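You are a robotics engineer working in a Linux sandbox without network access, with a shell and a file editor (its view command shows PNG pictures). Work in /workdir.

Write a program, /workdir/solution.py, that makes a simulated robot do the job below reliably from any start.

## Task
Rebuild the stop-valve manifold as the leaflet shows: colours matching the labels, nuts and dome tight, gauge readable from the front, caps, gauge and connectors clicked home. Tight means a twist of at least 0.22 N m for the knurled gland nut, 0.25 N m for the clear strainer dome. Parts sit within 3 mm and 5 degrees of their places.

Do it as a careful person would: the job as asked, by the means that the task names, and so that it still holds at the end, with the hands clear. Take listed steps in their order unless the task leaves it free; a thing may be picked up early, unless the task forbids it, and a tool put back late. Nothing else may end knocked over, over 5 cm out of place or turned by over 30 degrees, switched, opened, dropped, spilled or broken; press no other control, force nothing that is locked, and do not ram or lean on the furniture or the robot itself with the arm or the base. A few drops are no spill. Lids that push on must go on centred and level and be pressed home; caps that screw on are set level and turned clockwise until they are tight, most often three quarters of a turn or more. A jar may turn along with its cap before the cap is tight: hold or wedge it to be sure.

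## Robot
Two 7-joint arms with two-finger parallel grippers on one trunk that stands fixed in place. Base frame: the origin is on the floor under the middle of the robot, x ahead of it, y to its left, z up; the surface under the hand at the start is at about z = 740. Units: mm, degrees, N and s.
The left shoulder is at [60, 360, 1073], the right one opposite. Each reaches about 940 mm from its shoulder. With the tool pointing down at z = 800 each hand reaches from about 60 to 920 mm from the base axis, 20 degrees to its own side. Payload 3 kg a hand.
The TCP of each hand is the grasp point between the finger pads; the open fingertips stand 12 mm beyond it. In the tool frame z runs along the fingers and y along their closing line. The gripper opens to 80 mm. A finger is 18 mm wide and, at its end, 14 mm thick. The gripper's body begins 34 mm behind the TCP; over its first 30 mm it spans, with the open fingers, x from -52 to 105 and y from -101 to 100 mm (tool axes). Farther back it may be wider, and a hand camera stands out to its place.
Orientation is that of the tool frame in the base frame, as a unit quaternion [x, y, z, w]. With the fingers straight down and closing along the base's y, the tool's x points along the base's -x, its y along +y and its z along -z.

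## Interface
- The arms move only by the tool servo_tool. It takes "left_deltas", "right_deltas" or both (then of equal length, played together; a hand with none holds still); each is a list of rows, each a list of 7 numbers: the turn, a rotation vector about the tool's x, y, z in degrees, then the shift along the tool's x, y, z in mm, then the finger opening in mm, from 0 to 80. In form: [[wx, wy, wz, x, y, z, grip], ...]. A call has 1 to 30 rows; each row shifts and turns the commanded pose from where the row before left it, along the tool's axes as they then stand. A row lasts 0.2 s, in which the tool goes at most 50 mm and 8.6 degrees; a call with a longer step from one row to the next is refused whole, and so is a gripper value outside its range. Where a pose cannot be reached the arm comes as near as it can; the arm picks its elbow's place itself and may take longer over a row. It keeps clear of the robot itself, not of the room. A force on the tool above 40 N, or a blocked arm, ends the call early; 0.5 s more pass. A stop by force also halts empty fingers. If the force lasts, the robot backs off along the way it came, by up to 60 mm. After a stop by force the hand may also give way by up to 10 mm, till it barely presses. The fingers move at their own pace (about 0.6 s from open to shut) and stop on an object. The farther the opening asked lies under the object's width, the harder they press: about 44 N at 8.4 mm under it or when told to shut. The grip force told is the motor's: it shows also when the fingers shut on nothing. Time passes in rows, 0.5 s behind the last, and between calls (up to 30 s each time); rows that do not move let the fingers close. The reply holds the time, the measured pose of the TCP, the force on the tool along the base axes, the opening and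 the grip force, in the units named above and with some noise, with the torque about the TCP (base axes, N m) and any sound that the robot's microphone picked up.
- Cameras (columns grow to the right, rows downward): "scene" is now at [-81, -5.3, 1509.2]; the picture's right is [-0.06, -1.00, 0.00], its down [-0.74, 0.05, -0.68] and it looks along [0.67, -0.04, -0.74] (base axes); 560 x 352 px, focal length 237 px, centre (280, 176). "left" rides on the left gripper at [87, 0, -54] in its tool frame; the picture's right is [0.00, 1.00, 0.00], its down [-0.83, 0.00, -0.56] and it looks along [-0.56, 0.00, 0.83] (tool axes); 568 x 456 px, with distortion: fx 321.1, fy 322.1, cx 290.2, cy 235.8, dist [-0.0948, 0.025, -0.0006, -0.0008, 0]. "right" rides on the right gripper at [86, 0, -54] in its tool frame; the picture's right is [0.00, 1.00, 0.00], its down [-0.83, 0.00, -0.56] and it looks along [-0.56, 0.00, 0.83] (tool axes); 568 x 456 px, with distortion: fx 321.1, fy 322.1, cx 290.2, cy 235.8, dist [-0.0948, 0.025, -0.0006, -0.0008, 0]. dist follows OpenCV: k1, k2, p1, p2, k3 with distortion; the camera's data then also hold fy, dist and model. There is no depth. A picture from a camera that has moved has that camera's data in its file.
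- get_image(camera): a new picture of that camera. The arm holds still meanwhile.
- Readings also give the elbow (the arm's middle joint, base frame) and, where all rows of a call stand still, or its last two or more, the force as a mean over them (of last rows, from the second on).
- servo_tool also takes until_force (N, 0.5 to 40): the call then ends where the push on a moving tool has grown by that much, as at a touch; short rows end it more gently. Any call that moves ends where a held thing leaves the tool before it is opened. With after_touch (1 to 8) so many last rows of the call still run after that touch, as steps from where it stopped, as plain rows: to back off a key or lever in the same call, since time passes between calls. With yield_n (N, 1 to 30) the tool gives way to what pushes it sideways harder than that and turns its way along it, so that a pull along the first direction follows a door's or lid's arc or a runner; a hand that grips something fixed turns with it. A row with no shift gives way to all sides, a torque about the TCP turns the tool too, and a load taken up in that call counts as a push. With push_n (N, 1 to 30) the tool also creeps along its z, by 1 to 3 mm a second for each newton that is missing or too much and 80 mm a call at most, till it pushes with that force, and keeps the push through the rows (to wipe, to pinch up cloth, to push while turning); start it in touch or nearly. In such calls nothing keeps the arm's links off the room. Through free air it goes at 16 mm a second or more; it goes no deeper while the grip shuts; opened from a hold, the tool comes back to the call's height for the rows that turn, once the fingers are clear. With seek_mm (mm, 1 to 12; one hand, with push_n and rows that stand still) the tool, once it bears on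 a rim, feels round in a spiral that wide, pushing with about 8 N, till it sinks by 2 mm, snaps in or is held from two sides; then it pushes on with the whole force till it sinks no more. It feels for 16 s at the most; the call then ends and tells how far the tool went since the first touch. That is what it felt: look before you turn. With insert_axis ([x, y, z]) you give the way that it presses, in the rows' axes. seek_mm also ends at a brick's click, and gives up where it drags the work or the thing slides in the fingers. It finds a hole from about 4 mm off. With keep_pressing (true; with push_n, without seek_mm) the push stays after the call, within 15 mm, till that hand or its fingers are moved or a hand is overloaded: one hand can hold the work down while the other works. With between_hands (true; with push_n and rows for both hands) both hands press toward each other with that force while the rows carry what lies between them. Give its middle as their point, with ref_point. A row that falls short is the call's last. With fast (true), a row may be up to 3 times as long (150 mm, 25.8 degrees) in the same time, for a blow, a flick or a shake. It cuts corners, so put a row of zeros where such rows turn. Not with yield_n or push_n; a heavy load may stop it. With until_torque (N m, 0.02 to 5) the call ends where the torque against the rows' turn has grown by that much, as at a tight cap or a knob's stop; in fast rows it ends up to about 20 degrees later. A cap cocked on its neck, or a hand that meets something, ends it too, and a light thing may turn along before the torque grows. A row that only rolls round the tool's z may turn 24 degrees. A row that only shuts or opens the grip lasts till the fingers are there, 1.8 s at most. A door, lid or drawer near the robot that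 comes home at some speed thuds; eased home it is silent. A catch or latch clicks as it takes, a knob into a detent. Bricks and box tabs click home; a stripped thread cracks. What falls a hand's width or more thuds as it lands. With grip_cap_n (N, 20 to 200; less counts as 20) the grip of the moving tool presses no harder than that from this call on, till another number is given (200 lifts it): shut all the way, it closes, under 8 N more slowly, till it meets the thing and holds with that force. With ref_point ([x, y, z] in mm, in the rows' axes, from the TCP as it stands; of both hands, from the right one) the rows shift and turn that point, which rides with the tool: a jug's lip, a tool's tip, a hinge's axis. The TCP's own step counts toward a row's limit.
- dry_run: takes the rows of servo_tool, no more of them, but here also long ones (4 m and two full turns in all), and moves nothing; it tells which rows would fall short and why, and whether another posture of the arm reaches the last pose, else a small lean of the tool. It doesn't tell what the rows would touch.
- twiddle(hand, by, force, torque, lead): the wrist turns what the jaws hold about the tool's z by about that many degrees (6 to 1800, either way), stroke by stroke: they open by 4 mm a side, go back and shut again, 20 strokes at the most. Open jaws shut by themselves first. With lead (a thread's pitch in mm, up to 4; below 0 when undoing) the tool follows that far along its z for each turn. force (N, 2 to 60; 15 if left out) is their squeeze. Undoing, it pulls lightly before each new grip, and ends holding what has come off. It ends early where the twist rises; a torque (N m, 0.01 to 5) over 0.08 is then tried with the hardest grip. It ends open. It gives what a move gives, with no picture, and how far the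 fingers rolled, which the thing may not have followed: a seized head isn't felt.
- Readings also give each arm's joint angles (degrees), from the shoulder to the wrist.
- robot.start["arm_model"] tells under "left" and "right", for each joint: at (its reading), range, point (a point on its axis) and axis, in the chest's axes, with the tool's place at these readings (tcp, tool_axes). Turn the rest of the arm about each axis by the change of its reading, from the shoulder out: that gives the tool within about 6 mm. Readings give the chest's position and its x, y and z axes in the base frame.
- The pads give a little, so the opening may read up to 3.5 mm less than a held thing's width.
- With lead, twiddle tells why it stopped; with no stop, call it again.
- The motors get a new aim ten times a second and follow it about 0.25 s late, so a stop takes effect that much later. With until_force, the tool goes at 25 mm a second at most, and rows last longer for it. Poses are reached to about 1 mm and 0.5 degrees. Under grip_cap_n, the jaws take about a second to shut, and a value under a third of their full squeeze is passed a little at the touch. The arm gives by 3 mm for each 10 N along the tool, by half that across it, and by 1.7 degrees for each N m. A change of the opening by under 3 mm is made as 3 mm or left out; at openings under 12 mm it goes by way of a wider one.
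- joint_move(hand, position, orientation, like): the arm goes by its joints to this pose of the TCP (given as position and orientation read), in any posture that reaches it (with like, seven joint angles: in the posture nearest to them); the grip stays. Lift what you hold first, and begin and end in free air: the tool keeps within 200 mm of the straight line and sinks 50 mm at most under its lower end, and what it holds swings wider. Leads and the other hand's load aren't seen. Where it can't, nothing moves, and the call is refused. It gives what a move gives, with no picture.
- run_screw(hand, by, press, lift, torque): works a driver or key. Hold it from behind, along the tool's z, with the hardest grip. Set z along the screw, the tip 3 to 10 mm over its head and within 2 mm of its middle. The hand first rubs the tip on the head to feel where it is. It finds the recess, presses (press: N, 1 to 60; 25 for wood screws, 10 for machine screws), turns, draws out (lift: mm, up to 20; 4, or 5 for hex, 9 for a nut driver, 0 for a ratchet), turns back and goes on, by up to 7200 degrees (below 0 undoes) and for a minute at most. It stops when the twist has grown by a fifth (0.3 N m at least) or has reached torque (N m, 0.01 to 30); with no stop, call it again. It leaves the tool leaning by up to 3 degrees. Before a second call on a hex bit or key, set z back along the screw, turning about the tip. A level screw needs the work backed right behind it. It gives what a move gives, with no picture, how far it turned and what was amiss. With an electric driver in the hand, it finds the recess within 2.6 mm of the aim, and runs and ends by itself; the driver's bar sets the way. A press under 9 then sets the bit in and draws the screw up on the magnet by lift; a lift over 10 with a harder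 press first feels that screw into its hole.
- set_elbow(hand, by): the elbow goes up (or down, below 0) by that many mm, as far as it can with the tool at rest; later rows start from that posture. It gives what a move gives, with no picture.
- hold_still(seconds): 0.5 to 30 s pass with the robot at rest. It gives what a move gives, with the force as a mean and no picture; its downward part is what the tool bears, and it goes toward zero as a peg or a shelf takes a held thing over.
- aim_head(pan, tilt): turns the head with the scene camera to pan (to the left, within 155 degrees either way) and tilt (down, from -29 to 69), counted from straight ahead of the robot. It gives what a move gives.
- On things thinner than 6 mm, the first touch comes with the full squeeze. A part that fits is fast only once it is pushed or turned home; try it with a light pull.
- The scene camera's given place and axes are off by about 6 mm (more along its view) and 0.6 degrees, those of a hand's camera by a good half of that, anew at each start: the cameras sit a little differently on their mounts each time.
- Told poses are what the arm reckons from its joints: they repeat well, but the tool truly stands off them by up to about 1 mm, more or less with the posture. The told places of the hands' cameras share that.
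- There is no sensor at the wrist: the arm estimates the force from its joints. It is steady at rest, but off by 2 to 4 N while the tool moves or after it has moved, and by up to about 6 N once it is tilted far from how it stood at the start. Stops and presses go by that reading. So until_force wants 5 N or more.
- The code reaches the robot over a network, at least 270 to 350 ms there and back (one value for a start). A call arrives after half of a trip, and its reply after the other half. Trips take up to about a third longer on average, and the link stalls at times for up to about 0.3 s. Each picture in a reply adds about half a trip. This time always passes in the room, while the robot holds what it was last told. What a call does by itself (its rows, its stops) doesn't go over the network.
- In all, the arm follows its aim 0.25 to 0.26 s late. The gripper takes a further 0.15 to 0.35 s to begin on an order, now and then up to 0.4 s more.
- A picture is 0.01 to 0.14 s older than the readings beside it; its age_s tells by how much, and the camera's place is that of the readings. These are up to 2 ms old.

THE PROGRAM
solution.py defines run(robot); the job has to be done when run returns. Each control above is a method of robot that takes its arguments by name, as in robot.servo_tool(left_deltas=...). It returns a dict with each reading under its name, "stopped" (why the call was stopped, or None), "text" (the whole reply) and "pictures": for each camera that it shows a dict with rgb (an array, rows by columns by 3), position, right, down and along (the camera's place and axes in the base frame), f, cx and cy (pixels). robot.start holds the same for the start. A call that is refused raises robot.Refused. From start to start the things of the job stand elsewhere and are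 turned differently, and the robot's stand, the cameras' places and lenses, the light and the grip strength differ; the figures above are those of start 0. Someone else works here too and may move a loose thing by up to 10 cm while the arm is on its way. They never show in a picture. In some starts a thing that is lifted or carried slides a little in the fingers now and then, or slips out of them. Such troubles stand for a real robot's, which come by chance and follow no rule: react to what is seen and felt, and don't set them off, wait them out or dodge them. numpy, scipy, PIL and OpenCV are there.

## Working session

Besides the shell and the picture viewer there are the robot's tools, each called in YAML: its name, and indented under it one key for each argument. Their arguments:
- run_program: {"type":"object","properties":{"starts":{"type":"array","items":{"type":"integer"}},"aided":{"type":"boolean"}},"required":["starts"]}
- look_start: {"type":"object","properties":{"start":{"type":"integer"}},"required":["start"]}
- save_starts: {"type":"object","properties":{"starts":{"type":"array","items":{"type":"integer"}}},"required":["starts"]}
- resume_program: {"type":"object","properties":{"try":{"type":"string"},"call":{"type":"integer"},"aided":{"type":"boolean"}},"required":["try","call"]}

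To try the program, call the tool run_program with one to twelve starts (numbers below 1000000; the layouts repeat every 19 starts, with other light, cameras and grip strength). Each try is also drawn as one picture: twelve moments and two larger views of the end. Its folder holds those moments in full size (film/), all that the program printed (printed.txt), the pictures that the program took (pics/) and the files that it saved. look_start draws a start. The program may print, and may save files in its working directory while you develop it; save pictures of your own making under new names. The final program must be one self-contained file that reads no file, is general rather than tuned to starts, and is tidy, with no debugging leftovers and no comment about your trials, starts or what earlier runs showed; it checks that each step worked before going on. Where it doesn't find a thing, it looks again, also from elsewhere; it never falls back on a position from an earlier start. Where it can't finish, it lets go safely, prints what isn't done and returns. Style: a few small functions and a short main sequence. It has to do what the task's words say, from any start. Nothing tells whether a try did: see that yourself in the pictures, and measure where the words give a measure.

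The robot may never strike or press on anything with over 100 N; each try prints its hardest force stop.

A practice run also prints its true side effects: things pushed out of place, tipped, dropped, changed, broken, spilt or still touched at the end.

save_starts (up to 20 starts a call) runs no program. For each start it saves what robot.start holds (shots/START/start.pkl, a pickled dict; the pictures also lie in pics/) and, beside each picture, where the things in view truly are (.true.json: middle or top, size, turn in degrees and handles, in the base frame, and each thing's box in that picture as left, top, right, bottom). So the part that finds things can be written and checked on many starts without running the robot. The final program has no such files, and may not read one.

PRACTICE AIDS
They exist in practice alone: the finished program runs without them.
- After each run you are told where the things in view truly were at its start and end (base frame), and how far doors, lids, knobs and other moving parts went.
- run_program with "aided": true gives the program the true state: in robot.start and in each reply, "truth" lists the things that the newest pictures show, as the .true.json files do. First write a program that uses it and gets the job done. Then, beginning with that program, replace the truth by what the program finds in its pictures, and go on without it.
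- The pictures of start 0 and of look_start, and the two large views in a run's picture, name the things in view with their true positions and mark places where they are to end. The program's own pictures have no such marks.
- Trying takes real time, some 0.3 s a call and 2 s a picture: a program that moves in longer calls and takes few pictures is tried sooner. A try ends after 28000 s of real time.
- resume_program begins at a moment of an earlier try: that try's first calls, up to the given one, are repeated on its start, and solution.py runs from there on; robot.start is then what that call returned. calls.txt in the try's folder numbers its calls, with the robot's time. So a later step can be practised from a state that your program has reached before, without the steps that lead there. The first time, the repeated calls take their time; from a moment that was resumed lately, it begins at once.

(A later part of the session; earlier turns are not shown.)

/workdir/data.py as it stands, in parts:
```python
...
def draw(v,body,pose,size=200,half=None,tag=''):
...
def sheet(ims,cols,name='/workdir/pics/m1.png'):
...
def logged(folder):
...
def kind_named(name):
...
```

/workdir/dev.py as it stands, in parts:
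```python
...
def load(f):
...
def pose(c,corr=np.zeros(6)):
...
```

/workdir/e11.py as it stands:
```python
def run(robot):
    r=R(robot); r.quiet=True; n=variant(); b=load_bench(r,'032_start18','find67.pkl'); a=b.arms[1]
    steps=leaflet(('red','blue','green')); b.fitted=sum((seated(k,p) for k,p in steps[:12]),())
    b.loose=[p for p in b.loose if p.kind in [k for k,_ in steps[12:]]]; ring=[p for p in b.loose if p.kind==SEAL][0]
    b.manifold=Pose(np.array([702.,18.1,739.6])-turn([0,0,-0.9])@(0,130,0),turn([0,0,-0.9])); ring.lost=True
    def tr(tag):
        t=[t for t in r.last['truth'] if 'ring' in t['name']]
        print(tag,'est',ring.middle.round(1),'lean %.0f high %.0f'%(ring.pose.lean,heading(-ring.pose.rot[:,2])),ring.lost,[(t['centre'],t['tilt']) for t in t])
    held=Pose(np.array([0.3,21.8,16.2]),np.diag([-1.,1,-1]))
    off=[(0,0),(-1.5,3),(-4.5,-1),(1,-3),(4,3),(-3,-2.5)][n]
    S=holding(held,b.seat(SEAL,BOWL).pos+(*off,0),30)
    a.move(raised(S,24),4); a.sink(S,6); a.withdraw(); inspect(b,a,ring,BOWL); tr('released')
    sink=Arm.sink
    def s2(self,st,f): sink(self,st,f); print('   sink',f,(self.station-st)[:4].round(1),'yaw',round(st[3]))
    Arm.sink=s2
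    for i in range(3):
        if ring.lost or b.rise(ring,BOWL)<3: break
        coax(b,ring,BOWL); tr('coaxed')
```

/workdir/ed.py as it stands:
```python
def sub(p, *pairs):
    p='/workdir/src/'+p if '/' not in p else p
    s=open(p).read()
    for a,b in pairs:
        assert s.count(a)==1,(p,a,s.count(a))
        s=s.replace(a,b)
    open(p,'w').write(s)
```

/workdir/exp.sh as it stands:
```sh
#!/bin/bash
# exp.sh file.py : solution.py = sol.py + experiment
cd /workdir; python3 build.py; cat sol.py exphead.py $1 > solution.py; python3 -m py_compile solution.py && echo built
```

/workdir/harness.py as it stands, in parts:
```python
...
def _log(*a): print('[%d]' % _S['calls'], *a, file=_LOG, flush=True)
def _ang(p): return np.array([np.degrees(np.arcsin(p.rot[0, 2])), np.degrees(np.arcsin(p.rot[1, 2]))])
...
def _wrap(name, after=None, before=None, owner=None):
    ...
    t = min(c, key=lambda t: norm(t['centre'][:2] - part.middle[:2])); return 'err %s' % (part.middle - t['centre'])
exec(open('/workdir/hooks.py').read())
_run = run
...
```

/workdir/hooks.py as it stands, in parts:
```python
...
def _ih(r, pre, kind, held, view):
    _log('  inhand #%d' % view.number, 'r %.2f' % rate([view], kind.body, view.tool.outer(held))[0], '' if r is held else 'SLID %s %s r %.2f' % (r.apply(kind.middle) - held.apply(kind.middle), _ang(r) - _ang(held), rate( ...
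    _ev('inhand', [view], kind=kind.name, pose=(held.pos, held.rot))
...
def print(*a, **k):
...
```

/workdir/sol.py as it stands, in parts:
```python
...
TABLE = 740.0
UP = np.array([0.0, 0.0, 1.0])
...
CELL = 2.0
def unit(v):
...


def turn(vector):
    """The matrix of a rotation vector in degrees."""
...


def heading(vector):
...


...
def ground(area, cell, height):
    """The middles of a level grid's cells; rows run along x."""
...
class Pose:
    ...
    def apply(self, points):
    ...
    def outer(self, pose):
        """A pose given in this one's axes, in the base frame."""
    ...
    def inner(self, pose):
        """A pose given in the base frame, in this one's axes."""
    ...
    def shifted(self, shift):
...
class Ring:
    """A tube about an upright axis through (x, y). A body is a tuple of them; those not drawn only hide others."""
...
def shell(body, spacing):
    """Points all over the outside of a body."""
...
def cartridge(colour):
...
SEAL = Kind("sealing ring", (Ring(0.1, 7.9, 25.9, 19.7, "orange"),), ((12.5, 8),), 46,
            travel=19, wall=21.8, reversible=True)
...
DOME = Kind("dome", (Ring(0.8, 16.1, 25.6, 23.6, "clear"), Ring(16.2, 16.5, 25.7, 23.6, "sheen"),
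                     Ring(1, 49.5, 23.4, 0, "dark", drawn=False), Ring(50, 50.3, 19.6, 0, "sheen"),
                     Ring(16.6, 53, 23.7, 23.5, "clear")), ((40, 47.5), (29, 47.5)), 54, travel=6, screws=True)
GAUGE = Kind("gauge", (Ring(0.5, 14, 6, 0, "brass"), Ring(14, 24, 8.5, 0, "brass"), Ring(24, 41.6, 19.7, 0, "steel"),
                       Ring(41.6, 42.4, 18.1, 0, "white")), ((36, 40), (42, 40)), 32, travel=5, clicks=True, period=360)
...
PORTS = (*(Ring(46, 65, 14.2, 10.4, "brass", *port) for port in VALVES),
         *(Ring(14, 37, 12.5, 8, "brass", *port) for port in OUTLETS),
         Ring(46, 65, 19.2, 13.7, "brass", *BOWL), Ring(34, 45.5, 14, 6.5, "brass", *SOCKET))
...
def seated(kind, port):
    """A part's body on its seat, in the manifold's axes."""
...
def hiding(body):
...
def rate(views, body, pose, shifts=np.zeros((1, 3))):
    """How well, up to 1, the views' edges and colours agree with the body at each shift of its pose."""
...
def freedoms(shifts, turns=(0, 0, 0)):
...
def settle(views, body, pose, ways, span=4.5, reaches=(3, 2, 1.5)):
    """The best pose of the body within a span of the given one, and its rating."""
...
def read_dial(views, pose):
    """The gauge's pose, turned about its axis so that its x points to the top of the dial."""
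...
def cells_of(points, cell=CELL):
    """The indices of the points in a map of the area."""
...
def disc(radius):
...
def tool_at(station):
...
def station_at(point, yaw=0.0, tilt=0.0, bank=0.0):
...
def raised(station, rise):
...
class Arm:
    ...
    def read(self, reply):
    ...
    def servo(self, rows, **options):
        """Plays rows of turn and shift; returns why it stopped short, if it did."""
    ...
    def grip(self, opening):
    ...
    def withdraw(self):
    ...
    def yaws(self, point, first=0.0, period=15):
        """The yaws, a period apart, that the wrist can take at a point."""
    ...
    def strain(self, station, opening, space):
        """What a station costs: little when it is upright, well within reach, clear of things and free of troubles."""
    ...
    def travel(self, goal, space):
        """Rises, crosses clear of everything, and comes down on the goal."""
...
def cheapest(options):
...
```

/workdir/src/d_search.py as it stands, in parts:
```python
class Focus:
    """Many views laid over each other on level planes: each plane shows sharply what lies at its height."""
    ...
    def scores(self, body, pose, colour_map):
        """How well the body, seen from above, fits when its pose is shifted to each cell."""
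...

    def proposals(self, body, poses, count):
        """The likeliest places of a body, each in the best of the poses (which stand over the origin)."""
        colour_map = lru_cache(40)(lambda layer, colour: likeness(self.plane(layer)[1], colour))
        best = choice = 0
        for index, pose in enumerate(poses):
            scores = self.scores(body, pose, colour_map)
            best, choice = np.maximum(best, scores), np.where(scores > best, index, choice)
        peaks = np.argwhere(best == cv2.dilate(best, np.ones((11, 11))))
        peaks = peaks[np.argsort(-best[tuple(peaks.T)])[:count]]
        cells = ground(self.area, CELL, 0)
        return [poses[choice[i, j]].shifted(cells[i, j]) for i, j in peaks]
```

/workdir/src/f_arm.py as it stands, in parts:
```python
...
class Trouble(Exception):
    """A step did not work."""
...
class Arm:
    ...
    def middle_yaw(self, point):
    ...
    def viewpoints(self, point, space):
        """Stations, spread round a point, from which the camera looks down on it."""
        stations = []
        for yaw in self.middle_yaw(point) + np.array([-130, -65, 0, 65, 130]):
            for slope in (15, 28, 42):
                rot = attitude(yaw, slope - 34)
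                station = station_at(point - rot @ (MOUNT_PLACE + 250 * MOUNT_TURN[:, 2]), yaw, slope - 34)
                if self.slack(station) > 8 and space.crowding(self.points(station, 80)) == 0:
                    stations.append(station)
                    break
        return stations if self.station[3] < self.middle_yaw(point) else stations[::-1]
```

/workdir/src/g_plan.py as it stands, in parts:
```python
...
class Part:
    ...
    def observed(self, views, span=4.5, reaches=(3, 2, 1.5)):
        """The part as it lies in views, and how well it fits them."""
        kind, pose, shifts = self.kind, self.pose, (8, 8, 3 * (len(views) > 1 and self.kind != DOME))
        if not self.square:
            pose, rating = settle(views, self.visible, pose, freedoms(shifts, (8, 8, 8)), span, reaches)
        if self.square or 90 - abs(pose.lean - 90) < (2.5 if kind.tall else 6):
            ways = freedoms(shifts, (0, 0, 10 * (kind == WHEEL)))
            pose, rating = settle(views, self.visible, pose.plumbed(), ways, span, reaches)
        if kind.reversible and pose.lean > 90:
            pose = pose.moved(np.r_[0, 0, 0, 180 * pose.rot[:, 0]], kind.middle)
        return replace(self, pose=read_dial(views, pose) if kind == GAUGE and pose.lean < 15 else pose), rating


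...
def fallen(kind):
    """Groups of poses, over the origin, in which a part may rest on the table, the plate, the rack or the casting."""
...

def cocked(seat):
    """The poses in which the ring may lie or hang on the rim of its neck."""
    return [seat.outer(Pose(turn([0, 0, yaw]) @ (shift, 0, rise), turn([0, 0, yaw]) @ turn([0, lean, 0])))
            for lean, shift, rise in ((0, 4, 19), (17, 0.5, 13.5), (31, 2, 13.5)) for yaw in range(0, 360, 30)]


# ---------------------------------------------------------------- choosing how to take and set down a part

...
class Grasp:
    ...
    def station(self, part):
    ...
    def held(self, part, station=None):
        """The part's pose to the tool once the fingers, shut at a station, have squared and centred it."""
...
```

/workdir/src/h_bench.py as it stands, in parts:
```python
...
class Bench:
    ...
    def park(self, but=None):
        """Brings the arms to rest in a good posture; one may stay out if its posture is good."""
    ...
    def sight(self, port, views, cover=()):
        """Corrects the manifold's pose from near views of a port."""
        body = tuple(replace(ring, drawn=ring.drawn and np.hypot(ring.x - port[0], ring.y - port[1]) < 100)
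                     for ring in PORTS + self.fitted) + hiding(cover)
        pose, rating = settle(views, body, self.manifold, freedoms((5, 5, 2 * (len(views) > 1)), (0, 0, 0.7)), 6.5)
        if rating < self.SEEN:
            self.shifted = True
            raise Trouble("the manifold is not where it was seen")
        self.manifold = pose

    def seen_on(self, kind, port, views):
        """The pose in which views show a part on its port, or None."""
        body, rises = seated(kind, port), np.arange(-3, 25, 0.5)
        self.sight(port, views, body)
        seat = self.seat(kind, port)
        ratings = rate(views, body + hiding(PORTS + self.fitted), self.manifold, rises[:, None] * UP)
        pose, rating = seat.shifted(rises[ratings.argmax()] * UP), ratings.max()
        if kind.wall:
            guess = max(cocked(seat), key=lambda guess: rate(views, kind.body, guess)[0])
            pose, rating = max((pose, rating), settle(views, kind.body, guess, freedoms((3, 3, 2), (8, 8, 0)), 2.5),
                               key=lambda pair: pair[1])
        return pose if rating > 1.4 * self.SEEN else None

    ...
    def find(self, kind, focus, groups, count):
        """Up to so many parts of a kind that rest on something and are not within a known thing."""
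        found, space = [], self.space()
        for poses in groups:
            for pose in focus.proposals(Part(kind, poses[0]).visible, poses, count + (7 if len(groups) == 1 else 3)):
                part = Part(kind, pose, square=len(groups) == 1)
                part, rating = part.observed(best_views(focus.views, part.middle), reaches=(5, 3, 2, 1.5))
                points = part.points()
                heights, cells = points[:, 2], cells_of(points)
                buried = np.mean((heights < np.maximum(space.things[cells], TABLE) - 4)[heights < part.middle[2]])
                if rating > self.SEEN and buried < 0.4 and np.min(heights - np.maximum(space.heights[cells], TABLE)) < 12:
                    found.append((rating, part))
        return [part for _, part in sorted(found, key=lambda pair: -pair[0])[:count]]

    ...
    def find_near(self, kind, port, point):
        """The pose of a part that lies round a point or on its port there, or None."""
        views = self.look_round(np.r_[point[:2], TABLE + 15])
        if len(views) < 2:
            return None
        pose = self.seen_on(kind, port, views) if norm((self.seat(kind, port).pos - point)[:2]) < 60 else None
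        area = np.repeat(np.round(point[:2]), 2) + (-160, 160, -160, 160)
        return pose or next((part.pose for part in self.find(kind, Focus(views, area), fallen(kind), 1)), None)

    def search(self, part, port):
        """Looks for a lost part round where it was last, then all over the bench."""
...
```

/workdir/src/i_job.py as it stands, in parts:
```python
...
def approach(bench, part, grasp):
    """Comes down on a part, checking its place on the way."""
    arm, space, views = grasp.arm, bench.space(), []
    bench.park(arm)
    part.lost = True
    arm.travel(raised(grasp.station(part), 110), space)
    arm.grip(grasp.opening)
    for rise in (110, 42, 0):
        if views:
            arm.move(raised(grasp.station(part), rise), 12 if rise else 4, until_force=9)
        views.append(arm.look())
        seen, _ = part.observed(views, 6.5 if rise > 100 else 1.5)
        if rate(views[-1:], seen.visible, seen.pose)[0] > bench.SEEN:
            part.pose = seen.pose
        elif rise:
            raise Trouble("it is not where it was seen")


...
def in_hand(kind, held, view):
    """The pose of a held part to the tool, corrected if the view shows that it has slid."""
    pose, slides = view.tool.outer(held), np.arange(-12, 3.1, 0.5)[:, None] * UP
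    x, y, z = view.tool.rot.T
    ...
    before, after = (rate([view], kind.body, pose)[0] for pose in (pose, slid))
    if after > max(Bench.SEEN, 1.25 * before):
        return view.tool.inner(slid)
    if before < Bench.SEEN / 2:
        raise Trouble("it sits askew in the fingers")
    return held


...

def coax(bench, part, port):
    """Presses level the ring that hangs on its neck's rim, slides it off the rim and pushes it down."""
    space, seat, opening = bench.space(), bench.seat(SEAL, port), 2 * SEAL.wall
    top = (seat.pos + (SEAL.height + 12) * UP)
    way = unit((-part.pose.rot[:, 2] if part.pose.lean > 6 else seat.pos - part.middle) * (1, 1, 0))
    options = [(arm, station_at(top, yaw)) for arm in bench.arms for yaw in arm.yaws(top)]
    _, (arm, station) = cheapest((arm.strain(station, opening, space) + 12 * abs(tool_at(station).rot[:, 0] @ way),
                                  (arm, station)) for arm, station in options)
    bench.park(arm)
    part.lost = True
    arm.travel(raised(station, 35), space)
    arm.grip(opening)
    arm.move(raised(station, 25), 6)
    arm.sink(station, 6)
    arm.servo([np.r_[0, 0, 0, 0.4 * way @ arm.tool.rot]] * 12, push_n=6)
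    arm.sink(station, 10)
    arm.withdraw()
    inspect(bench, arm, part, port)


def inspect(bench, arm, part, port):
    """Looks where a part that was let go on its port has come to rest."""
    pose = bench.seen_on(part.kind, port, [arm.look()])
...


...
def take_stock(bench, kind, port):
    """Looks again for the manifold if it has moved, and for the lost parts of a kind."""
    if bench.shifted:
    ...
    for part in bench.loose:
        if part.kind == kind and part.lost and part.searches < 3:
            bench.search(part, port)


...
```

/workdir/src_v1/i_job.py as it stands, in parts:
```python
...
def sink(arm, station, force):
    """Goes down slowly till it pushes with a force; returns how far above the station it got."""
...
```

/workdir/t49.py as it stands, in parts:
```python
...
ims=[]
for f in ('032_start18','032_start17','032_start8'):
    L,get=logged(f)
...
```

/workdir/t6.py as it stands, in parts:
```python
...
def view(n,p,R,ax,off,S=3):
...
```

```bash
cd /workdir && cat runs/0{24,27,32}_start*/log.txt | grep " port " | awk '{print $NF}' | sort -n | awk '{a[NR]=$1} END {print NR, a[1],a[2],a[3],a[4],a[5],a[int(NR*.05)],a[int(NR*.25)],a[int(NR*.5)]}'
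cat > t51.py <<'E'
from data import *; from sol import *
rng=np.random.default_rng(0); good=[];bad=[]
for f in ('032_start18','032_start17','032_start8','032_start11'):
    L,get=logged(f)
    for ev in [e for e in L['events'] if e['what']=='inspect' and len(e['views'])==1]:
        V=[get(i) for i in ev['views']]; m=Pose(*ev['pose']); kind=kind_named(ev['kind']); port=ev['port']
        fitted=tuple(Ring(*x) for x in ev['fitted'])
        body=tuple(replace(ring, drawn=ring.drawn and np.hypot(ring.x - port[0], ring.y - port[1]) < 100) for ring in PORTS+fitted)+hiding(seated(kind,port))
        r=lambda p: settle(V,body,p,freedoms((5,5,0),(0,0,.7)),6.5)[1]
        good.append((round(r(m),2),ev['kind'][:6]))
        for k in range(3):
            a=rng.uniform(0,6.3); bad.append(round(r(m.shifted(rng.uniform(15,60)*np.array([np.cos(a),np.sin(a),0]))),2))
print(sorted(good)[:10]); print(np.percentile(bad,[50,75,90,95,100]))
E
python3 t51.py
```

```text
381 0.02 0.07 0.09 0.11 0.11 0.30 0.38 0.44
[(np.float64(0.25), 'sealin'), (np.float64(0.33), 'sealin'), (np.float64(0.35), 'green '), (np.float64(0.38), 'handwh'), (np.float64(0.38), 'red ca'), (np.float64(0.38), 'sealin'), (np.float64(0.39), 'handwh'), (np.float64(0.39), 'strain'), (np.float64(0.4), 'blue c'), (np.float64(0.4), 'handwh')]
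[0.03 0.04 0.05 0.06 0.1 ]
```

```bash
cd /workdir && python3 - <<'E'
from ed import sub
s=open('src/i_job.py').read()
a=s.index('def coax'); b=s.index('def inspect')
s=s[:a]+'''def coax(bench, part, port):
    """Presses level the ring that hangs on the rim of its neck, and slides it to the middle, where it drops."""
    space, seat, opening = bench.space(), bench.seat(SEAL, port), 27
    top = seat.pos + (SEAL.travel + SEAL.height + 12) * UP
    offset = (seat.pos - part.middle) * (1, 1, 0)
    way = unit(offset - 30 * part.pose.rot[:, 2] * (1, 1, 0))
    options = [(arm, station_at(top, yaw)) for arm in bench.arms for yaw in arm.yaws(top, heading(way) + 90, 20)]
    _, (arm, station) = cheapest((arm.strain(raised(station, 8), opening, space) + 40 * abs(tool_at(station).rot[:, 0] @ way),
                                  (arm, station)) for arm, station in options)
    bench.park(arm)
    part.lost = True
    arm.travel(raised(station, 25), space)
    arm.grip(opening)
    arm.sink(raised(station, -4), 6)
    arm.servo([np.r_[0, 0, 0, 0.4 * way @ arm.tool.rot]] * int((norm(offset) + 3) / 0.4), push_n=6)
    arm.withdraw()
    inspect(bench, arm, part, port)


'''+s[b:]
open('src/i_job.py','w').write(s)
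sub('h_bench.py',('''        if rating < self.SEEN:
            self.shifted''','''        if rating < 0.7 * self.SEEN:
            self.shifted'''))
E
echo 1 > variant.txt; ./exp.sh e11.py
```

```text
built
```

resume_program:
  try: "032_start18"
  call: 490
  aided: true

```text
start 18: the program ran to its end; ended at 1103 s after 20 calls; force stops 0; side effects: none; picture: runs/041_start18/film.png
truly, at the start (base frame, mm): red valve cartridge middle [845.0, -21.0, 767.0], turned 38.0 degrees; black handwheel middle [829.0, -398.0, 746.0], turned -110.0 degrees; blue valve cartridge middle [472.0, 25.0, 767.0], turned -144.0 degrees; black handwheel middle [439.0, -286.0, 746.0], turned 106.0 degrees; green valve cartridge middle [568.0, 4.0, 767.0], turned -76.0 degrees; black handwheel middle [722.0, -385.0, 746.0], turned 167.0 degrees; orange sealing ring middle [924.0, -364.0, 744.0], turned 173.0 degrees; gauze strainer middle [855.0, 40.0, 768.0], turned 13.0 degrees; knurled gland nut middle [570.0, 105.0, 747.0], turned -171.0 degrees; red index cap middle [519.0, -65.0, 747.0], turned -78.0 degrees; white hose connector middle [791.0, -118.0, 771.0], turned -92.0 degrees; knurled gland nut middle [630.0, 100.0, 747.0], turned -88.0 degrees; blue index cap middle [513.0, -149.0, 747.0], turned -150.0 degrees; white hose connector middle [789.0, -168.0, 771.0], turned -92.0 degrees; knurled gland nut middle [714.0, 127.0, 747.0], turned -103.0 degrees; green index cap middle [566.0, -71.0, 747.0], turned -64.0 degrees
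truly, at the end (base frame, mm): red valve cartridge middle [700.0, -112.0, 813.0], turned 21.0 degrees; black handwheel middle [699.0, -244.0, 826.0], turned -51.0 degrees; blue valve cartridge middle [699.0, -178.0, 813.0], turned -173.0 degrees; black handwheel middle [699.0, -178.0, 826.0], turned 138.0 degrees; green valve cartridge middle [699.0, -244.0, 813.0], turned -90.0 degrees; black handwheel middle [700.0, -113.0, 826.0], turned 134.0 degrees; orange sealing ring middle [702.0, 18.0, 790.0], turned -149.0 degrees; gauze strainer middle [855.0, 40.0, 768.0], turned 13.0 degrees; knurled gland nut middle [700.0, -112.0, 803.0], turned -150.0 degrees; red index cap middle [700.0, -112.0, 839.0], turned -94.0 degrees; white hose connector middle [791.0, -118.0, 771.0], turned -92.0 degrees; knurled gland nut middle [699.0, -178.0, 803.0], turned -127.0 degrees; blue index cap middle [699.0, -178.0, 839.0], turned -165.0 degrees; white hose connector middle [789.0, -168.0, 771.0], turned -92.0 degrees; knurled gland nut middle [698.0, -244.0, 803.0], turned -150.0 degrees; green index cap middle [699.0, -244.0, 839.0], turned -59.0 degrees
variant 1
released est [700.6  21.7 803.3] lean 30 high -68 False [([700.0, 21.0, 804.0], 30)]
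   sink 6 [ 1.7 -1.2  6.2 -0.3] yaw -38
coaxed est [700.8  18.7 801.6] lean 12 high -37 False [([701.0, 18.0, 801.0], 11)]
   sink 6 [-0.1 -0.1 -2.   0.1] yaw 53
coaxed est [701.9  18.2 788.1] lean 0 high -180 False [([702.0, 18.0, 790.0], 0)]
```

resume_program:
  try: "032_start18"
  call: 490
  aided: true

```text
start 18: the program ran to its end; ended at 1072 s after 11 calls; force stops 0; side effects: none; picture: runs/042_start18/film.png
truly, at the start (base frame, mm): red valve cartridge middle [845.0, -21.0, 767.0], turned 38.0 degrees; black handwheel middle [829.0, -398.0, 746.0], turned -110.0 degrees; blue valve cartridge middle [472.0, 25.0, 767.0], turned -144.0 degrees; black handwheel middle [439.0, -286.0, 746.0], turned 106.0 degrees; green valve cartridge middle [568.0, 4.0, 767.0], turned -76.0 degrees; black handwheel middle [722.0, -385.0, 746.0], turned 167.0 degrees; orange sealing ring middle [924.0, -364.0, 744.0], turned 173.0 degrees; gauze strainer middle [855.0, 40.0, 768.0], turned 13.0 degrees; knurled gland nut middle [570.0, 105.0, 747.0], turned -171.0 degrees; red index cap middle [519.0, -65.0, 747.0], turned -78.0 degrees; white hose connector middle [791.0, -118.0, 771.0], turned -92.0 degrees; knurled gland nut middle [630.0, 100.0, 747.0], turned -88.0 degrees; blue index cap middle [513.0, -149.0, 747.0], turned -150.0 degrees; white hose connector middle [789.0, -168.0, 771.0], turned -92.0 degrees; knurled gland nut middle [714.0, 127.0, 747.0], turned -103.0 degrees; green index cap middle [566.0, -71.0, 747.0], turned -64.0 degrees
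truly, at the end (base frame, mm): black handwheel middle [699.0, -244.0, 826.0], turned -51.0 degrees; black handwheel middle [699.0, -178.0, 826.0], turned 138.0 degrees; black handwheel middle [700.0, -113.0, 826.0], turned 134.0 degrees; orange sealing ring middle [702.0, 18.0, 790.0], turned -148.0 degrees; gauze strainer middle [855.0, 40.0, 768.0], turned 13.0 degrees; knurled gland nut middle [700.0, -112.0, 803.0], turned -150.0 degrees; white hose connector middle [791.0, -118.0, 771.0], turned -92.0 degrees; knurled gland nut middle [699.0, -178.0, 803.0], turned -127.0 degrees; knurled gland nut middle [698.0, -244.0, 803.0], turned -150.0 degrees; clear strainer dome middle [820.0, 123.0, 767.0], turned -75.0 degrees; pressure gauge middle [786.0, -283.0, 768.0], turned -92.0 degrees; brass manifold middle [670.0, -112.0, 773.0], turned -91.0 degrees; drilled block middle [790.0, -128.0, 750.0], turned -92.0 degrees; parsley marker middle [710.0, 240.0, 779.0], turned -90.0 degrees; chives marker middle [640.0, 240.0, 779.0], turned -90.0 degrees; basil marker middle [780.0, 240.0, 779.0], turned -90.0 degrees
variant 2
released est [697.8  17.6 803. ] lean 33 high 12 False [([697.0, 17.0, 804.0], 32)]
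   sink 6 [-0.1 -0.3  5.5 -0.1] yaw 21
coaxed est [702.1  17.9 791.6] lean 0 high -180 False [([702.0, 18.0, 790.0], 0)]
```

resume_program:
  try: "032_start18"
  call: 490
  aided: true

```text
start 18: the program ran to its end; ended at 1071 s after 11 calls; force stops 0; side effects: none; picture: runs/043_start18/film.png
truly, at the start (base frame, mm): red valve cartridge middle [845.0, -21.0, 767.0], turned 38.0 degrees; black handwheel middle [829.0, -398.0, 746.0], turned -110.0 degrees; blue valve cartridge middle [472.0, 25.0, 767.0], turned -144.0 degrees; black handwheel middle [439.0, -286.0, 746.0], turned 106.0 degrees; green valve cartridge middle [568.0, 4.0, 767.0], turned -76.0 degrees; black handwheel middle [722.0, -385.0, 746.0], turned 167.0 degrees; orange sealing ring middle [924.0, -364.0, 744.0], turned 173.0 degrees; gauze strainer middle [855.0, 40.0, 768.0], turned 13.0 degrees; knurled gland nut middle [570.0, 105.0, 747.0], turned -171.0 degrees; red index cap middle [519.0, -65.0, 747.0], turned -78.0 degrees; white hose connector middle [791.0, -118.0, 771.0], turned -92.0 degrees; knurled gland nut middle [630.0, 100.0, 747.0], turned -88.0 degrees; blue index cap middle [513.0, -149.0, 747.0], turned -150.0 degrees; white hose connector middle [789.0, -168.0, 771.0], turned -92.0 degrees; knurled gland nut middle [714.0, 127.0, 747.0], turned -103.0 degrees; green index cap middle [566.0, -71.0, 747.0], turned -64.0 degrees
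truly, at the end (base frame, mm): black handwheel middle [699.0, -244.0, 826.0], turned -51.0 degrees; black handwheel middle [699.0, -178.0, 826.0], turned 138.0 degrees; black handwheel middle [700.0, -113.0, 826.0], turned 134.0 degrees; orange sealing ring middle [701.0, 18.0, 790.0], turned -153.0 degrees; gauze strainer middle [855.0, 40.0, 768.0], turned 13.0 degrees; knurled gland nut middle [700.0, -112.0, 803.0], turned -150.0 degrees; white hose connector middle [791.0, -118.0, 771.0], turned -92.0 degrees; knurled gland nut middle [699.0, -178.0, 803.0], turned -127.0 degrees; knurled gland nut middle [698.0, -244.0, 803.0], turned -150.0 degrees; clear strainer dome middle [820.0, 123.0, 767.0], turned -75.0 degrees; pressure gauge middle [786.0, -283.0, 768.0], turned -92.0 degrees; brass manifold middle [670.0, -112.0, 773.0], turned -91.0 degrees; drilled block middle [790.0, -128.0, 750.0], turned -92.0 degrees; parsley marker middle [710.0, 240.0, 779.0], turned -90.0 degrees; chives marker middle [640.0, 240.0, 779.0], turned -90.0 degrees; basil marker middle [780.0, 240.0, 779.0], turned -90.0 degrees
variant 3
released est [703.   16.1 803.2] lean 26 high 121 False [([703.0, 16.0, 803.0], 26)]
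   sink 6 [-0.3  0.4  8.4  0.1] yaw 32
coaxed est [702.   18.  790.1] lean 0 high -180 False [([701.0, 18.0, 790.0], 0)]
```

```bash
cd /workdir && python3 - <<'E'
from ed import sub
sub('i_job.py',("space, seat, opening = bench.space(), bench.seat(SEAL, port), 27","space, seat, opening = bench.space(part), bench.seat(SEAL, port), 27"),
("arm.strain(raised(station, 8), opening, space)","arm.strain(station, opening, space)"),
("    arm.travel(raised(station, 25), space)\n    arm.grip(opening)","    arm.travel(raised(station, 30), space)\n    arm.grip(opening)"))
E
sed -i 's/off=\[.*\]\[n\]/off=[(-1.5,3),(-4.5,-1),(4,3),(0.6,-0.3)][n]/' e11.py; echo 0 > variant.txt; ./exp.sh e11.py
```

```text
built
```

resume_program:
  try: "032_start18"
  call: 490
  aided: true

```text
start 18: the program ran to its end; ended at 1085 s after 16 calls; force stops 0; side effects: none; picture: runs/044_start18/film.png
truly, at the start (base frame, mm): red valve cartridge middle [845.0, -21.0, 767.0], turned 38.0 degrees; black handwheel middle [829.0, -398.0, 746.0], turned -110.0 degrees; blue valve cartridge middle [472.0, 25.0, 767.0], turned -144.0 degrees; black handwheel middle [439.0, -286.0, 746.0], turned 106.0 degrees; green valve cartridge middle [568.0, 4.0, 767.0], turned -76.0 degrees; black handwheel middle [722.0, -385.0, 746.0], turned 167.0 degrees; orange sealing ring middle [924.0, -364.0, 744.0], turned 173.0 degrees; gauze strainer middle [855.0, 40.0, 768.0], turned 13.0 degrees; knurled gland nut middle [570.0, 105.0, 747.0], turned -171.0 degrees; red index cap middle [519.0, -65.0, 747.0], turned -78.0 degrees; white hose connector middle [791.0, -118.0, 771.0], turned -92.0 degrees; knurled gland nut middle [630.0, 100.0, 747.0], turned -88.0 degrees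; blue index cap middle [513.0, -149.0, 747.0], turned -150.0 degrees; white hose connector middle [789.0, -168.0, 771.0], turned -92.0 degrees; knurled gland nut middle [714.0, 127.0, 747.0], turned -103.0 degrees; green index cap middle [566.0, -71.0, 747.0], turned -64.0 degrees
truly, at the end (base frame, mm): black handwheel middle [699.0, -244.0, 826.0], turned -51.0 degrees; black handwheel middle [699.0, -178.0, 826.0], turned 138.0 degrees; black handwheel middle [700.0, -113.0, 826.0], turned 134.0 degrees; orange sealing ring middle [701.0, 18.0, 790.0], turned -154.0 degrees; gauze strainer middle [855.0, 40.0, 768.0], turned 13.0 degrees; knurled gland nut middle [700.0, -112.0, 803.0], turned -150.0 degrees; white hose connector middle [791.0, -118.0, 771.0], turned -92.0 degrees; knurled gland nut middle [699.0, -178.0, 803.0], turned -127.0 degrees; white hose connector middle [789.0, -168.0, 771.0], turned -92.0 degrees; knurled gland nut middle [698.0, -244.0, 803.0], turned -150.0 degrees; clear strainer dome middle [820.0, 123.0, 767.0], turned -75.0 degrees; pressure gauge middle [786.0, -283.0, 768.0], turned -92.0 degrees; brass manifold middle [670.0, -112.0, 773.0], turned -91.0 degrees; drilled block middle [790.0, -128.0, 750.0], turned -92.0 degrees; parsley marker middle [710.0, 240.0, 779.0], turned -90.0 degrees; chives marker middle [640.0, 240.0, 779.0], turned -90.0 degrees
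variant 0
released est [700.6  21.6 803.2] lean 30 high -67 False [([700.0, 21.0, 804.0], 31)]
   sink 6 [ 0.8 -1.   7.2  0. ] yaw 23
coaxed est [701.3  20.7 803.7] lean 27 high -70 False [([701.0, 21.0, 804.0], 27)]
   sink 6 [ 0.5 -0.5  6.6  0.3] yaw 19
coaxed est [702.1  17.9 788.1] lean 0 high -180 False [([701.0, 18.0, 790.0], 0)]
```

resume_program:
  try: "032_start18"
  call: 490
  aided: true

```text
start 18: the program ran to its end; ended at 1080 s after 12 calls; force stops 0; side effects: none; picture: runs/045_start18/film.png
truly, at the start (base frame, mm): red valve cartridge middle [845.0, -21.0, 767.0], turned 38.0 degrees; black handwheel middle [829.0, -398.0, 746.0], turned -110.0 degrees; blue valve cartridge middle [472.0, 25.0, 767.0], turned -144.0 degrees; black handwheel middle [439.0, -286.0, 746.0], turned 106.0 degrees; green valve cartridge middle [568.0, 4.0, 767.0], turned -76.0 degrees; black handwheel middle [722.0, -385.0, 746.0], turned 167.0 degrees; orange sealing ring middle [924.0, -364.0, 744.0], turned 173.0 degrees; gauze strainer middle [855.0, 40.0, 768.0], turned 13.0 degrees; knurled gland nut middle [570.0, 105.0, 747.0], turned -171.0 degrees; red index cap middle [519.0, -65.0, 747.0], turned -78.0 degrees; white hose connector middle [791.0, -118.0, 771.0], turned -92.0 degrees; knurled gland nut middle [630.0, 100.0, 747.0], turned -88.0 degrees; blue index cap middle [513.0, -149.0, 747.0], turned -150.0 degrees; white hose connector middle [789.0, -168.0, 771.0], turned -92.0 degrees; knurled gland nut middle [714.0, 127.0, 747.0], turned -103.0 degrees; green index cap middle [566.0, -71.0, 747.0], turned -64.0 degrees
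truly, at the end (base frame, mm): red valve cartridge middle [700.0, -112.0, 813.0], turned 21.0 degrees; black handwheel middle [699.0, -244.0, 826.0], turned -51.0 degrees; blue valve cartridge middle [699.0, -178.0, 813.0], turned -173.0 degrees; black handwheel middle [699.0, -178.0, 826.0], turned 138.0 degrees; black handwheel middle [700.0, -113.0, 826.0], turned 134.0 degrees; orange sealing ring middle [701.0, 18.0, 790.0], turned -146.0 degrees; gauze strainer middle [855.0, 40.0, 768.0], turned 13.0 degrees; knurled gland nut middle [700.0, -112.0, 803.0], turned -150.0 degrees; red index cap middle [700.0, -112.0, 839.0], turned -94.0 degrees; white hose connector middle [791.0, -118.0, 771.0], turned -92.0 degrees; knurled gland nut middle [699.0, -178.0, 803.0], turned -127.0 degrees; blue index cap middle [699.0, -178.0, 839.0], turned -165.0 degrees; white hose connector middle [789.0, -168.0, 771.0], turned -92.0 degrees; knurled gland nut middle [698.0, -244.0, 803.0], turned -150.0 degrees; green index cap middle [699.0, -244.0, 839.0], turned -59.0 degrees; white hose connector middle [788.0, -218.0, 771.0], turned -92.0 degrees
variant 1
released est [697.8  17.6 803. ] lean 33 high 12 False [([697.0, 17.0, 804.0], 32)]
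   sink 6 [ 1.   0.6  9.6 -0.1] yaw -79
coaxed est [701.5  18.3 789.1] lean 0 high -180 False [([701.0, 18.0, 790.0], 0)]
```

resume_program:
  try: "032_start18"
  call: 490
  aided: true

```text
start 18: the program ran to its end; ended at 1117 s after 25 calls; force stops 0; side effects: none; picture: runs/046_start18/film.png
truly, at the start (base frame, mm): red valve cartridge middle [845.0, -21.0, 767.0], turned 38.0 degrees; black handwheel middle [829.0, -398.0, 746.0], turned -110.0 degrees; blue valve cartridge middle [472.0, 25.0, 767.0], turned -144.0 degrees; black handwheel middle [439.0, -286.0, 746.0], turned 106.0 degrees; green valve cartridge middle [568.0, 4.0, 767.0], turned -76.0 degrees; black handwheel middle [722.0, -385.0, 746.0], turned 167.0 degrees; orange sealing ring middle [924.0, -364.0, 744.0], turned 173.0 degrees; gauze strainer middle [855.0, 40.0, 768.0], turned 13.0 degrees; knurled gland nut middle [570.0, 105.0, 747.0], turned -171.0 degrees; red index cap middle [519.0, -65.0, 747.0], turned -78.0 degrees; white hose connector middle [791.0, -118.0, 771.0], turned -92.0 degrees; knurled gland nut middle [630.0, 100.0, 747.0], turned -88.0 degrees; blue index cap middle [513.0, -149.0, 747.0], turned -150.0 degrees; white hose connector middle [789.0, -168.0, 771.0], turned -92.0 degrees; knurled gland nut middle [714.0, 127.0, 747.0], turned -103.0 degrees; green index cap middle [566.0, -71.0, 747.0], turned -64.0 degrees
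truly, at the end (base frame, mm): red valve cartridge middle [700.0, -112.0, 813.0], turned 21.0 degrees; black handwheel middle [699.0, -244.0, 826.0], turned -51.0 degrees; blue valve cartridge middle [699.0, -178.0, 813.0], turned -173.0 degrees; black handwheel middle [699.0, -178.0, 826.0], turned 138.0 degrees; black handwheel middle [700.0, -113.0, 826.0], turned 134.0 degrees; orange sealing ring middle [702.0, 18.0, 800.0], turned -152.0 degrees; gauze strainer middle [855.0, 40.0, 768.0], turned 13.0 degrees; knurled gland nut middle [700.0, -112.0, 803.0], turned -150.0 degrees; white hose connector middle [791.0, -118.0, 771.0], turned -92.0 degrees; knurled gland nut middle [699.0, -178.0, 803.0], turned -127.0 degrees; white hose connector middle [789.0, -168.0, 771.0], turned -92.0 degrees; knurled gland nut middle [698.0, -244.0, 803.0], turned -150.0 degrees; green index cap middle [699.0, -244.0, 839.0], turned -59.0 degrees; white hose connector middle [788.0, -218.0, 771.0], turned -92.0 degrees; clear strainer dome middle [820.0, 123.0, 767.0], turned -75.0 degrees; pressure gauge middle [786.0, -283.0, 768.0], turned -92.0 degrees
variant 2
released est [706.6  21.2 803.5] lean 34 high -145 False [([706.0, 21.0, 804.0], 34)]
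   sink 6 [ 0.5 -1.3 11.4  0.2] yaw -55
coaxed est [704.7  20.1 805. ] lean 21 high -146 False [([705.0, 20.0, 805.0], 21)]
   sink 6 [-0.8 -0.4  5.6  0.1] yaw -57
coaxed est [701.6  17.8 801.1] lean 0 high -180 False [([702.0, 18.0, 800.0], 11)]
   sink 6 [-0.4  0.2 -1.8  0.1] yaw 30
coaxed est [702.1  17.9 800.6] lean 0 high -180 False [([702.0, 18.0, 800.0], 9)]
```

resume_program:
  try: "032_start18"
  call: 490
  aided: true

```text
start 18: the program ran to its end; ended at 1081 s after 14 calls; force stops 0; side effects: none; picture: runs/047_start18/film.png
truly, at the start (base frame, mm): red valve cartridge middle [845.0, -21.0, 767.0], turned 38.0 degrees; black handwheel middle [829.0, -398.0, 746.0], turned -110.0 degrees; blue valve cartridge middle [472.0, 25.0, 767.0], turned -144.0 degrees; black handwheel middle [439.0, -286.0, 746.0], turned 106.0 degrees; green valve cartridge middle [568.0, 4.0, 767.0], turned -76.0 degrees; black handwheel middle [722.0, -385.0, 746.0], turned 167.0 degrees; orange sealing ring middle [924.0, -364.0, 744.0], turned 173.0 degrees; gauze strainer middle [855.0, 40.0, 768.0], turned 13.0 degrees; knurled gland nut middle [570.0, 105.0, 747.0], turned -171.0 degrees; red index cap middle [519.0, -65.0, 747.0], turned -78.0 degrees; white hose connector middle [791.0, -118.0, 771.0], turned -92.0 degrees; knurled gland nut middle [630.0, 100.0, 747.0], turned -88.0 degrees; blue index cap middle [513.0, -149.0, 747.0], turned -150.0 degrees; white hose connector middle [789.0, -168.0, 771.0], turned -92.0 degrees; knurled gland nut middle [714.0, 127.0, 747.0], turned -103.0 degrees; green index cap middle [566.0, -71.0, 747.0], turned -64.0 degrees
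truly, at the end (base frame, mm): red valve cartridge middle [700.0, -112.0, 813.0], turned 21.0 degrees; black handwheel middle [699.0, -244.0, 826.0], turned -51.0 degrees; blue valve cartridge middle [699.0, -178.0, 813.0], turned -173.0 degrees; black handwheel middle [699.0, -178.0, 826.0], turned 138.0 degrees; black handwheel middle [700.0, -113.0, 826.0], turned 134.0 degrees; orange sealing ring middle [701.0, 18.0, 790.0], turned -150.0 degrees; gauze strainer middle [855.0, 40.0, 768.0], turned 13.0 degrees; knurled gland nut middle [700.0, -112.0, 803.0], turned -150.0 degrees; red index cap middle [700.0, -112.0, 839.0], turned -94.0 degrees; white hose connector middle [791.0, -118.0, 771.0], turned -92.0 degrees; knurled gland nut middle [699.0, -178.0, 803.0], turned -127.0 degrees; blue index cap middle [699.0, -178.0, 839.0], turned -165.0 degrees; white hose connector middle [789.0, -168.0, 771.0], turned -92.0 degrees; knurled gland nut middle [698.0, -244.0, 803.0], turned -150.0 degrees; green index cap middle [699.0, -244.0, 839.0], turned -59.0 degrees; white hose connector middle [788.0, -218.0, 771.0], turned -92.0 degrees
variant 3
released est [702.7  18.2 802.7] lean 16 high -158 False [([702.0, 18.0, 803.0], 16)]
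   sink 6 [ 0.1  0.5  5.2 -0. ] yaw -68
coaxed est [701.3  18.1 789.1] lean 0 high -180 False [([701.0, 18.0, 790.0], 0)]
```

```bash
cd /workdir && python3 - <<'E'
from ed import sub
s=open('src/i_job.py').read()
a=s.index('def coax'); b=s.index('def inspect')
s=s[:a]+'''def coax(bench, part, port):
    """Pushes down the ring that sticks on its neck; if it hangs on the rim, presses it level and slides it off."""
    space, seat = bench.space(part), bench.seat(SEAL, port)
    hung = part.pose.lean > 13 or bench.rise(part, port) > 13
    opening, top = 27 if hung else 2 * SEAL.wall, seat.pos + (SEAL.travel + SEAL.height + 12) * UP
    offset = (seat.pos - part.middle) * (1, 1, 0)
    way = unit(offset - 30 * part.pose.rot[:, 2] * (1, 1, 0))
    options = [(arm, station_at(top, yaw)) for arm in bench.arms for yaw in arm.yaws(top, heading(way) + 90, 20)]
    _, (arm, station) = cheapest((arm.strain(station, opening, space) + 20 * abs(tool_at(station).rot[:, 0] @ way),
                                  (arm, station)) for arm, station in options)
    bench.park(arm)
    part.lost = True
    arm.travel(raised(station, 30), space)
    arm.grip(opening)
    arm.sink(raised(station, -SEAL.travel), 8 if hung else 12)
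    if hung:
        slide = [np.r_[0, 0, 0, 0.4 * way @ arm.tool.rot]] * int(min(norm(offset) + 3, 10) / 0.4)
        arm.servo([arm.STILL] * 5 + slide, push_n=8)
    arm.withdraw()
    inspect(bench, arm, part, port)


'''+s[b:]
open('src/i_job.py','w').write(s)
sub('h_bench.py',('''            guess = max(cocked(seat), key=lambda guess: rate(views, kind.body, guess)[0])
            pose, rating = max((pose, rating), settle(views, kind.body, guess, freedoms((3, 3, 2), (8, 8, 0)), 2.5),
                               key=lambda pair: pair[1])
''','''            pose, rating = max((pose, rating), cocked(views, seat), key=lambda pair: pair[1])
'''))
s=open('src/g_plan.py').read()
a=s.index('def cocked'); b=s.index('# ---------------------------------------------------------------- choosing how')
s=s[:a]+'''def cocked(views, seat):
    """The likeliest pose of a ring that lies or hangs on its neck's rim or sticks under it, and its rating."""
    guesses = [(SEAL.body + hiding([Ring(-20, SEAL.travel - rise, 18, 0, "brass")]),
                seat.outer(Pose(turn([0, 0, yaw]) @ (shift, 0, rise), turn([0, 0, yaw]) @ turn([0, lean, 0]))))
               for lean, shift, rise in ((0, 4, 19), (10, 0, 10), (17, 0.5, 13.5), (31, 2, 14)) for yaw in range(0, 360, 30)]
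    body, pose = max(guesses, key=lambda guess: rate(views, *guess)[0])
    return settle(views, body, pose, freedoms((3, 3, 2), (8, 8, 0)), 2.5)


'''+s[b:]
open('src/g_plan.py','w').write(s)
E
echo 2 > variant.txt; sed -i 's/range(3):/range(5):/' e11.py; ./exp.sh e11.py
```

```text
built
```

resume_program:
  try: "032_start18"
  call: 490
  aided: true

```text
start 18: the program ran to its end; ended at 1103 s after 20 calls; force stops 0; side effects: none; picture: runs/048_start18/film.png
truly, at the start (base frame, mm): red valve cartridge middle [845.0, -21.0, 767.0], turned 38.0 degrees; black handwheel middle [829.0, -398.0, 746.0], turned -110.0 degrees; blue valve cartridge middle [472.0, 25.0, 767.0], turned -144.0 degrees; black handwheel middle [439.0, -286.0, 746.0], turned 106.0 degrees; green valve cartridge middle [568.0, 4.0, 767.0], turned -76.0 degrees; black handwheel middle [722.0, -385.0, 746.0], turned 167.0 degrees; orange sealing ring middle [924.0, -364.0, 744.0], turned 173.0 degrees; gauze strainer middle [855.0, 40.0, 768.0], turned 13.0 degrees; knurled gland nut middle [570.0, 105.0, 747.0], turned -171.0 degrees; red index cap middle [519.0, -65.0, 747.0], turned -78.0 degrees; white hose connector middle [791.0, -118.0, 771.0], turned -92.0 degrees; knurled gland nut middle [630.0, 100.0, 747.0], turned -88.0 degrees; blue index cap middle [513.0, -149.0, 747.0], turned -150.0 degrees; white hose connector middle [789.0, -168.0, 771.0], turned -92.0 degrees; knurled gland nut middle [714.0, 127.0, 747.0], turned -103.0 degrees; green index cap middle [566.0, -71.0, 747.0], turned -64.0 degrees
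truly, at the end (base frame, mm): black handwheel middle [699.0, -244.0, 826.0], turned -51.0 degrees; black handwheel middle [699.0, -178.0, 826.0], turned 138.0 degrees; black handwheel middle [700.0, -113.0, 826.0], turned 134.0 degrees; orange sealing ring middle [702.0, 17.0, 790.0], turned -139.0 degrees; gauze strainer middle [855.0, 40.0, 768.0], turned 13.0 degrees; knurled gland nut middle [700.0, -112.0, 803.0], turned -150.0 degrees; white hose connector middle [791.0, -118.0, 771.0], turned -92.0 degrees; knurled gland nut middle [699.0, -178.0, 803.0], turned -127.0 degrees; white hose connector middle [789.0, -168.0, 771.0], turned -92.0 degrees; knurled gland nut middle [698.0, -244.0, 803.0], turned -150.0 degrees; white hose connector middle [788.0, -218.0, 771.0], turned -92.0 degrees; clear strainer dome middle [820.0, 123.0, 767.0], turned -75.0 degrees; pressure gauge middle [786.0, -283.0, 768.0], turned -92.0 degrees; brass manifold middle [670.0, -112.0, 773.0], turned -91.0 degrees; drilled block middle [790.0, -128.0, 750.0], turned -92.0 degrees; parsley marker middle [710.0, 240.0, 779.0], turned -90.0 degrees
variant 2
released est [706.9  20.9 803.3] lean 33 high -150 False [([706.0, 21.0, 804.0], 33)]
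   sink 8 [-0.5 -0.7 25.4 -0.1] yaw -60
coaxed est [700.8  18.7 801.5] lean 14 high -60 False [([701.0, 18.0, 801.0], 13)]
   sink 8 [ 0.4 -0.6 13.1 -0.1] yaw 32
coaxed est [702.3  17.9 790.6] lean 0 high -180 False [([702.0, 17.0, 790.0], 0)]
```

```bash
cd /workdir && python3 - <<'E'
from ed import sub
sub('i_job.py',('''        elif rise:
            raise''','''        elif rise > 100 or rise and not grasp.bank:
            raise'''),
('''    if after > max(Bench.SEEN, 1.25 * before):
        return view.tool.inner(slid)
    if before < Bench.SEEN / 2:
        raise Trouble("it sits askew in the fingers")
    return held
''','''    if after > max(Bench.SEEN, 1.25 * before):
        pose = slid
    elif before < Bench.SEEN / 2:
        raise Trouble("it sits askew in the fingers")
    return view.tool.inner(read_dial([view], pose) if kind == GAUGE else pose)
'''),
('"""The pose of a held part to the tool, corrected if the view shows that it has slid."""','"""The pose of a held part to the tool, corrected if the view shows that it has slid or turned."""'),
('''    """Looks again for the manifold if it has moved, and for the lost parts of a kind."""''','''    """Looks again for the manifold if it has moved, and for lost parts; more often for those of the kind wanted."""'''),
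('''        if part.kind == kind and part.lost and part.searches < 3:
            bench.search(part, port)''','''        if part.lost and part.searches < (3 if part.kind == kind else 1):
            bench.search(part, port if part.kind == kind else None)'''))
sub('h_bench.py',('''        pose = self.seen_on(kind, port, views) if norm((self.seat(kind, port).pos - point)[:2]) < 60 else None
''','''        near_port = port and norm((self.seat(kind, port).pos - point)[:2]) < 60
        pose = near_port and self.seen_on(kind, port, views)
'''),
('''        found, space = [], self.space()
        for poses in groups:
            for pose in focus.proposals(Part(kind, poses[0]).visible, poses, count + (7 if len(groups) == 1 else 3)):
''','''        found, space, square = [], self.space(), len(groups) == 1
        floors = np.maximum(cv2.dilate(space.heights, disc(16)), TABLE + 7 * square)
        for poses in groups:
            for pose in focus.proposals(Part(kind, poses[0]).visible, poses, count + (7 if square else 3), floors):
'''),("square=len(groups) == 1)","square=square)"))
sub('d_search.py',('''    def proposals(self, body, poses, count):
        """The likeliest places of a body, each in the best of the poses (which stand over the origin)."""
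''','''    def proposals(self, body, poses, count, floors=None):
        """The likeliest places of a body, each in the best of the poses (over the origin) that the floors can bear."""
        cells = ground(self.area, CELL, 0)
'''),('''            scores = self.scores(body, pose, colour_map)
''','''            scores = self.scores(body, pose, colour_map)
            if floors is not None:
                scores *= floors[cells_of(cells)].T > pose.apply(shell(body, 6))[:, 2].min() - 5
'''),('''        cells = ground(self.area, CELL, 0)
        return [poses''','''        return [poses'''))
sub('f_arm.py',('''        for yaw in self.middle_yaw(point) + np.array([-130, -65, 0, 65, 130]):''','''        for yaw in self.middle_yaw(point) + np.arange(-130, 131, 32.5):'''),
('''        return stations if self.station[3] < self.middle_yaw(point) else stations[::-1]''','''        return stations[::(1 + (len(stations) > 4)) * (1 if self.station[3] < self.middle_yaw(point) else -1)]'''))
sub('g_plan.py',("(8, 8, 3 * (len(views) > 1 and self.kind != DOME))","(8, 8, (3 - self.square) * (len(views) > 1 and self.kind != DOME))"))
E
python3 - <<'E'
s=open('/workdir/hooks.py').read()
s=s.replace("""'' if r is held else 'SLID %s %s r %.2f' % (r.apply(kind.middle) - held.apply(kind.middle), _ang(r) - _ang(held), rate([view], kind.body, view.tool.outer(r))[0]))""","""'' if norm(r.pos - held.pos) + norm(r.rot - held.rot) < 1e-4 else 'SLID %s %s spin %.0f r %.2f' % (r.apply(kind.middle) - held.apply(kind.middle), _ang(r) - _ang(held), heading((held.rot.T @ r.rot)[:, 0]), rate([view], kind.body, view.tool.outer(r))[0]))""")
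s+='''
def _dump(bench, kind, port):
    if not _S.get('scenery'): _S['scenery'] = 1; _pk.dump((bench.scenery.astype(np.float16), np.packbits(bench.bare)), open('scenery.pkl', 'wb'))
    _S.setdefault('states', {})[_S['calls']] = dict(loose=[(p.kind.name, p.pose.pos, p.pose.rot, p.lost, p.square, p.searches) for p in bench.loose], fitted=[tuple(vars(g).values()) for g in bench.fitted], manifold=(bench.manifold.pos, bench.manifold.rot), shifted=bench.shifted, steps=[(k.name, p) for k, p in bench.steps], step=bench.steps.index((kind, port)), arms=[dict(mount=a.mount, white=a.white, opening=a.opening, shunned=a.shunned, goal=a.goal, station=a.station) for a in bench.arms])
    _pk.dump(_S['states'], open('states.pkl', 'wb'))
_wrap('take_stock', None, _dump)
_wrap('coax', lambda r, pre, b, part, port: _log('  COAXED', pre, part.middle, 'lean %.0f' % part.pose.lean, part.lost), lambda b, part, port: (part.middle, round(part.pose.lean)))
'''
open('/workdir/hooks.py','w').write(s)
E
cat > t52.py <<'E'
from data import *; from sol import *
import pickle
L,get=logged('032_start17')
class Rb: 
    start=pickle.load(open(glob.glob('shots/17/start.pkl')[0],'rb')); Refused=Exception
b=Bench(Rb()); D=pickle.load(open('runs/032_start17/find207.pkl','rb'))
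b.loose=[Part(kind_named(n),Pose(p,q),lost=l) for n,p,q,l in D['loose']]; b.fitted=tuple(Ring(*x) for x in D['fitted']); b.manifold=Pose(*D['manifold']); b.scenery=D['scenery'].astype(np.float32)
ev=[e for e in L['events'] if e['what']=='find' and e['kind']=='dome'][0]
for p in b.find(DOME,Focus([get(i) for i in ev['views']],ev['area']),fallen(DOME),3): print(p.middle,p.pose.lean)
for pt in ((895,178,755),(600,0,755),(900,-380,755)): print([[s[3:5].round() for s in a.viewpoints(np.array(pt,float),b.space())] for a in b.arms])
ims=[]
for i in (33,34,61,62,89,90,117,118,119):
    v=get(i); ims.append(draw(v,cartridge('blue').body,Pose(np.array([895.,178,740])),300,half=110,tag=str(i)))
sheet(ims,5)
E
python3 build.py; python3 t52.py
```

```text
[811.93805386 190.51713089 766.2049462 ] 3.987223478227243e-05
[809.18812076 190.0686234  766.99743037] 179.99886383961754
[[array([40.,  8.]), array([8., 8.]), array([-25.,   8.])], []]
[[array([ 51., -19.]), array([-14., -19.]), array([-79., -19.]), array([-144.,  -19.]), array([-209.,  -19.])], [array([-51., -19.]), array([ 14., -19.]), array([ 79., -19.]), array([144., -19.]), array([209., -19.])]]
[[], [array([-21.,   8.]), array([11.,  8.])]]
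```

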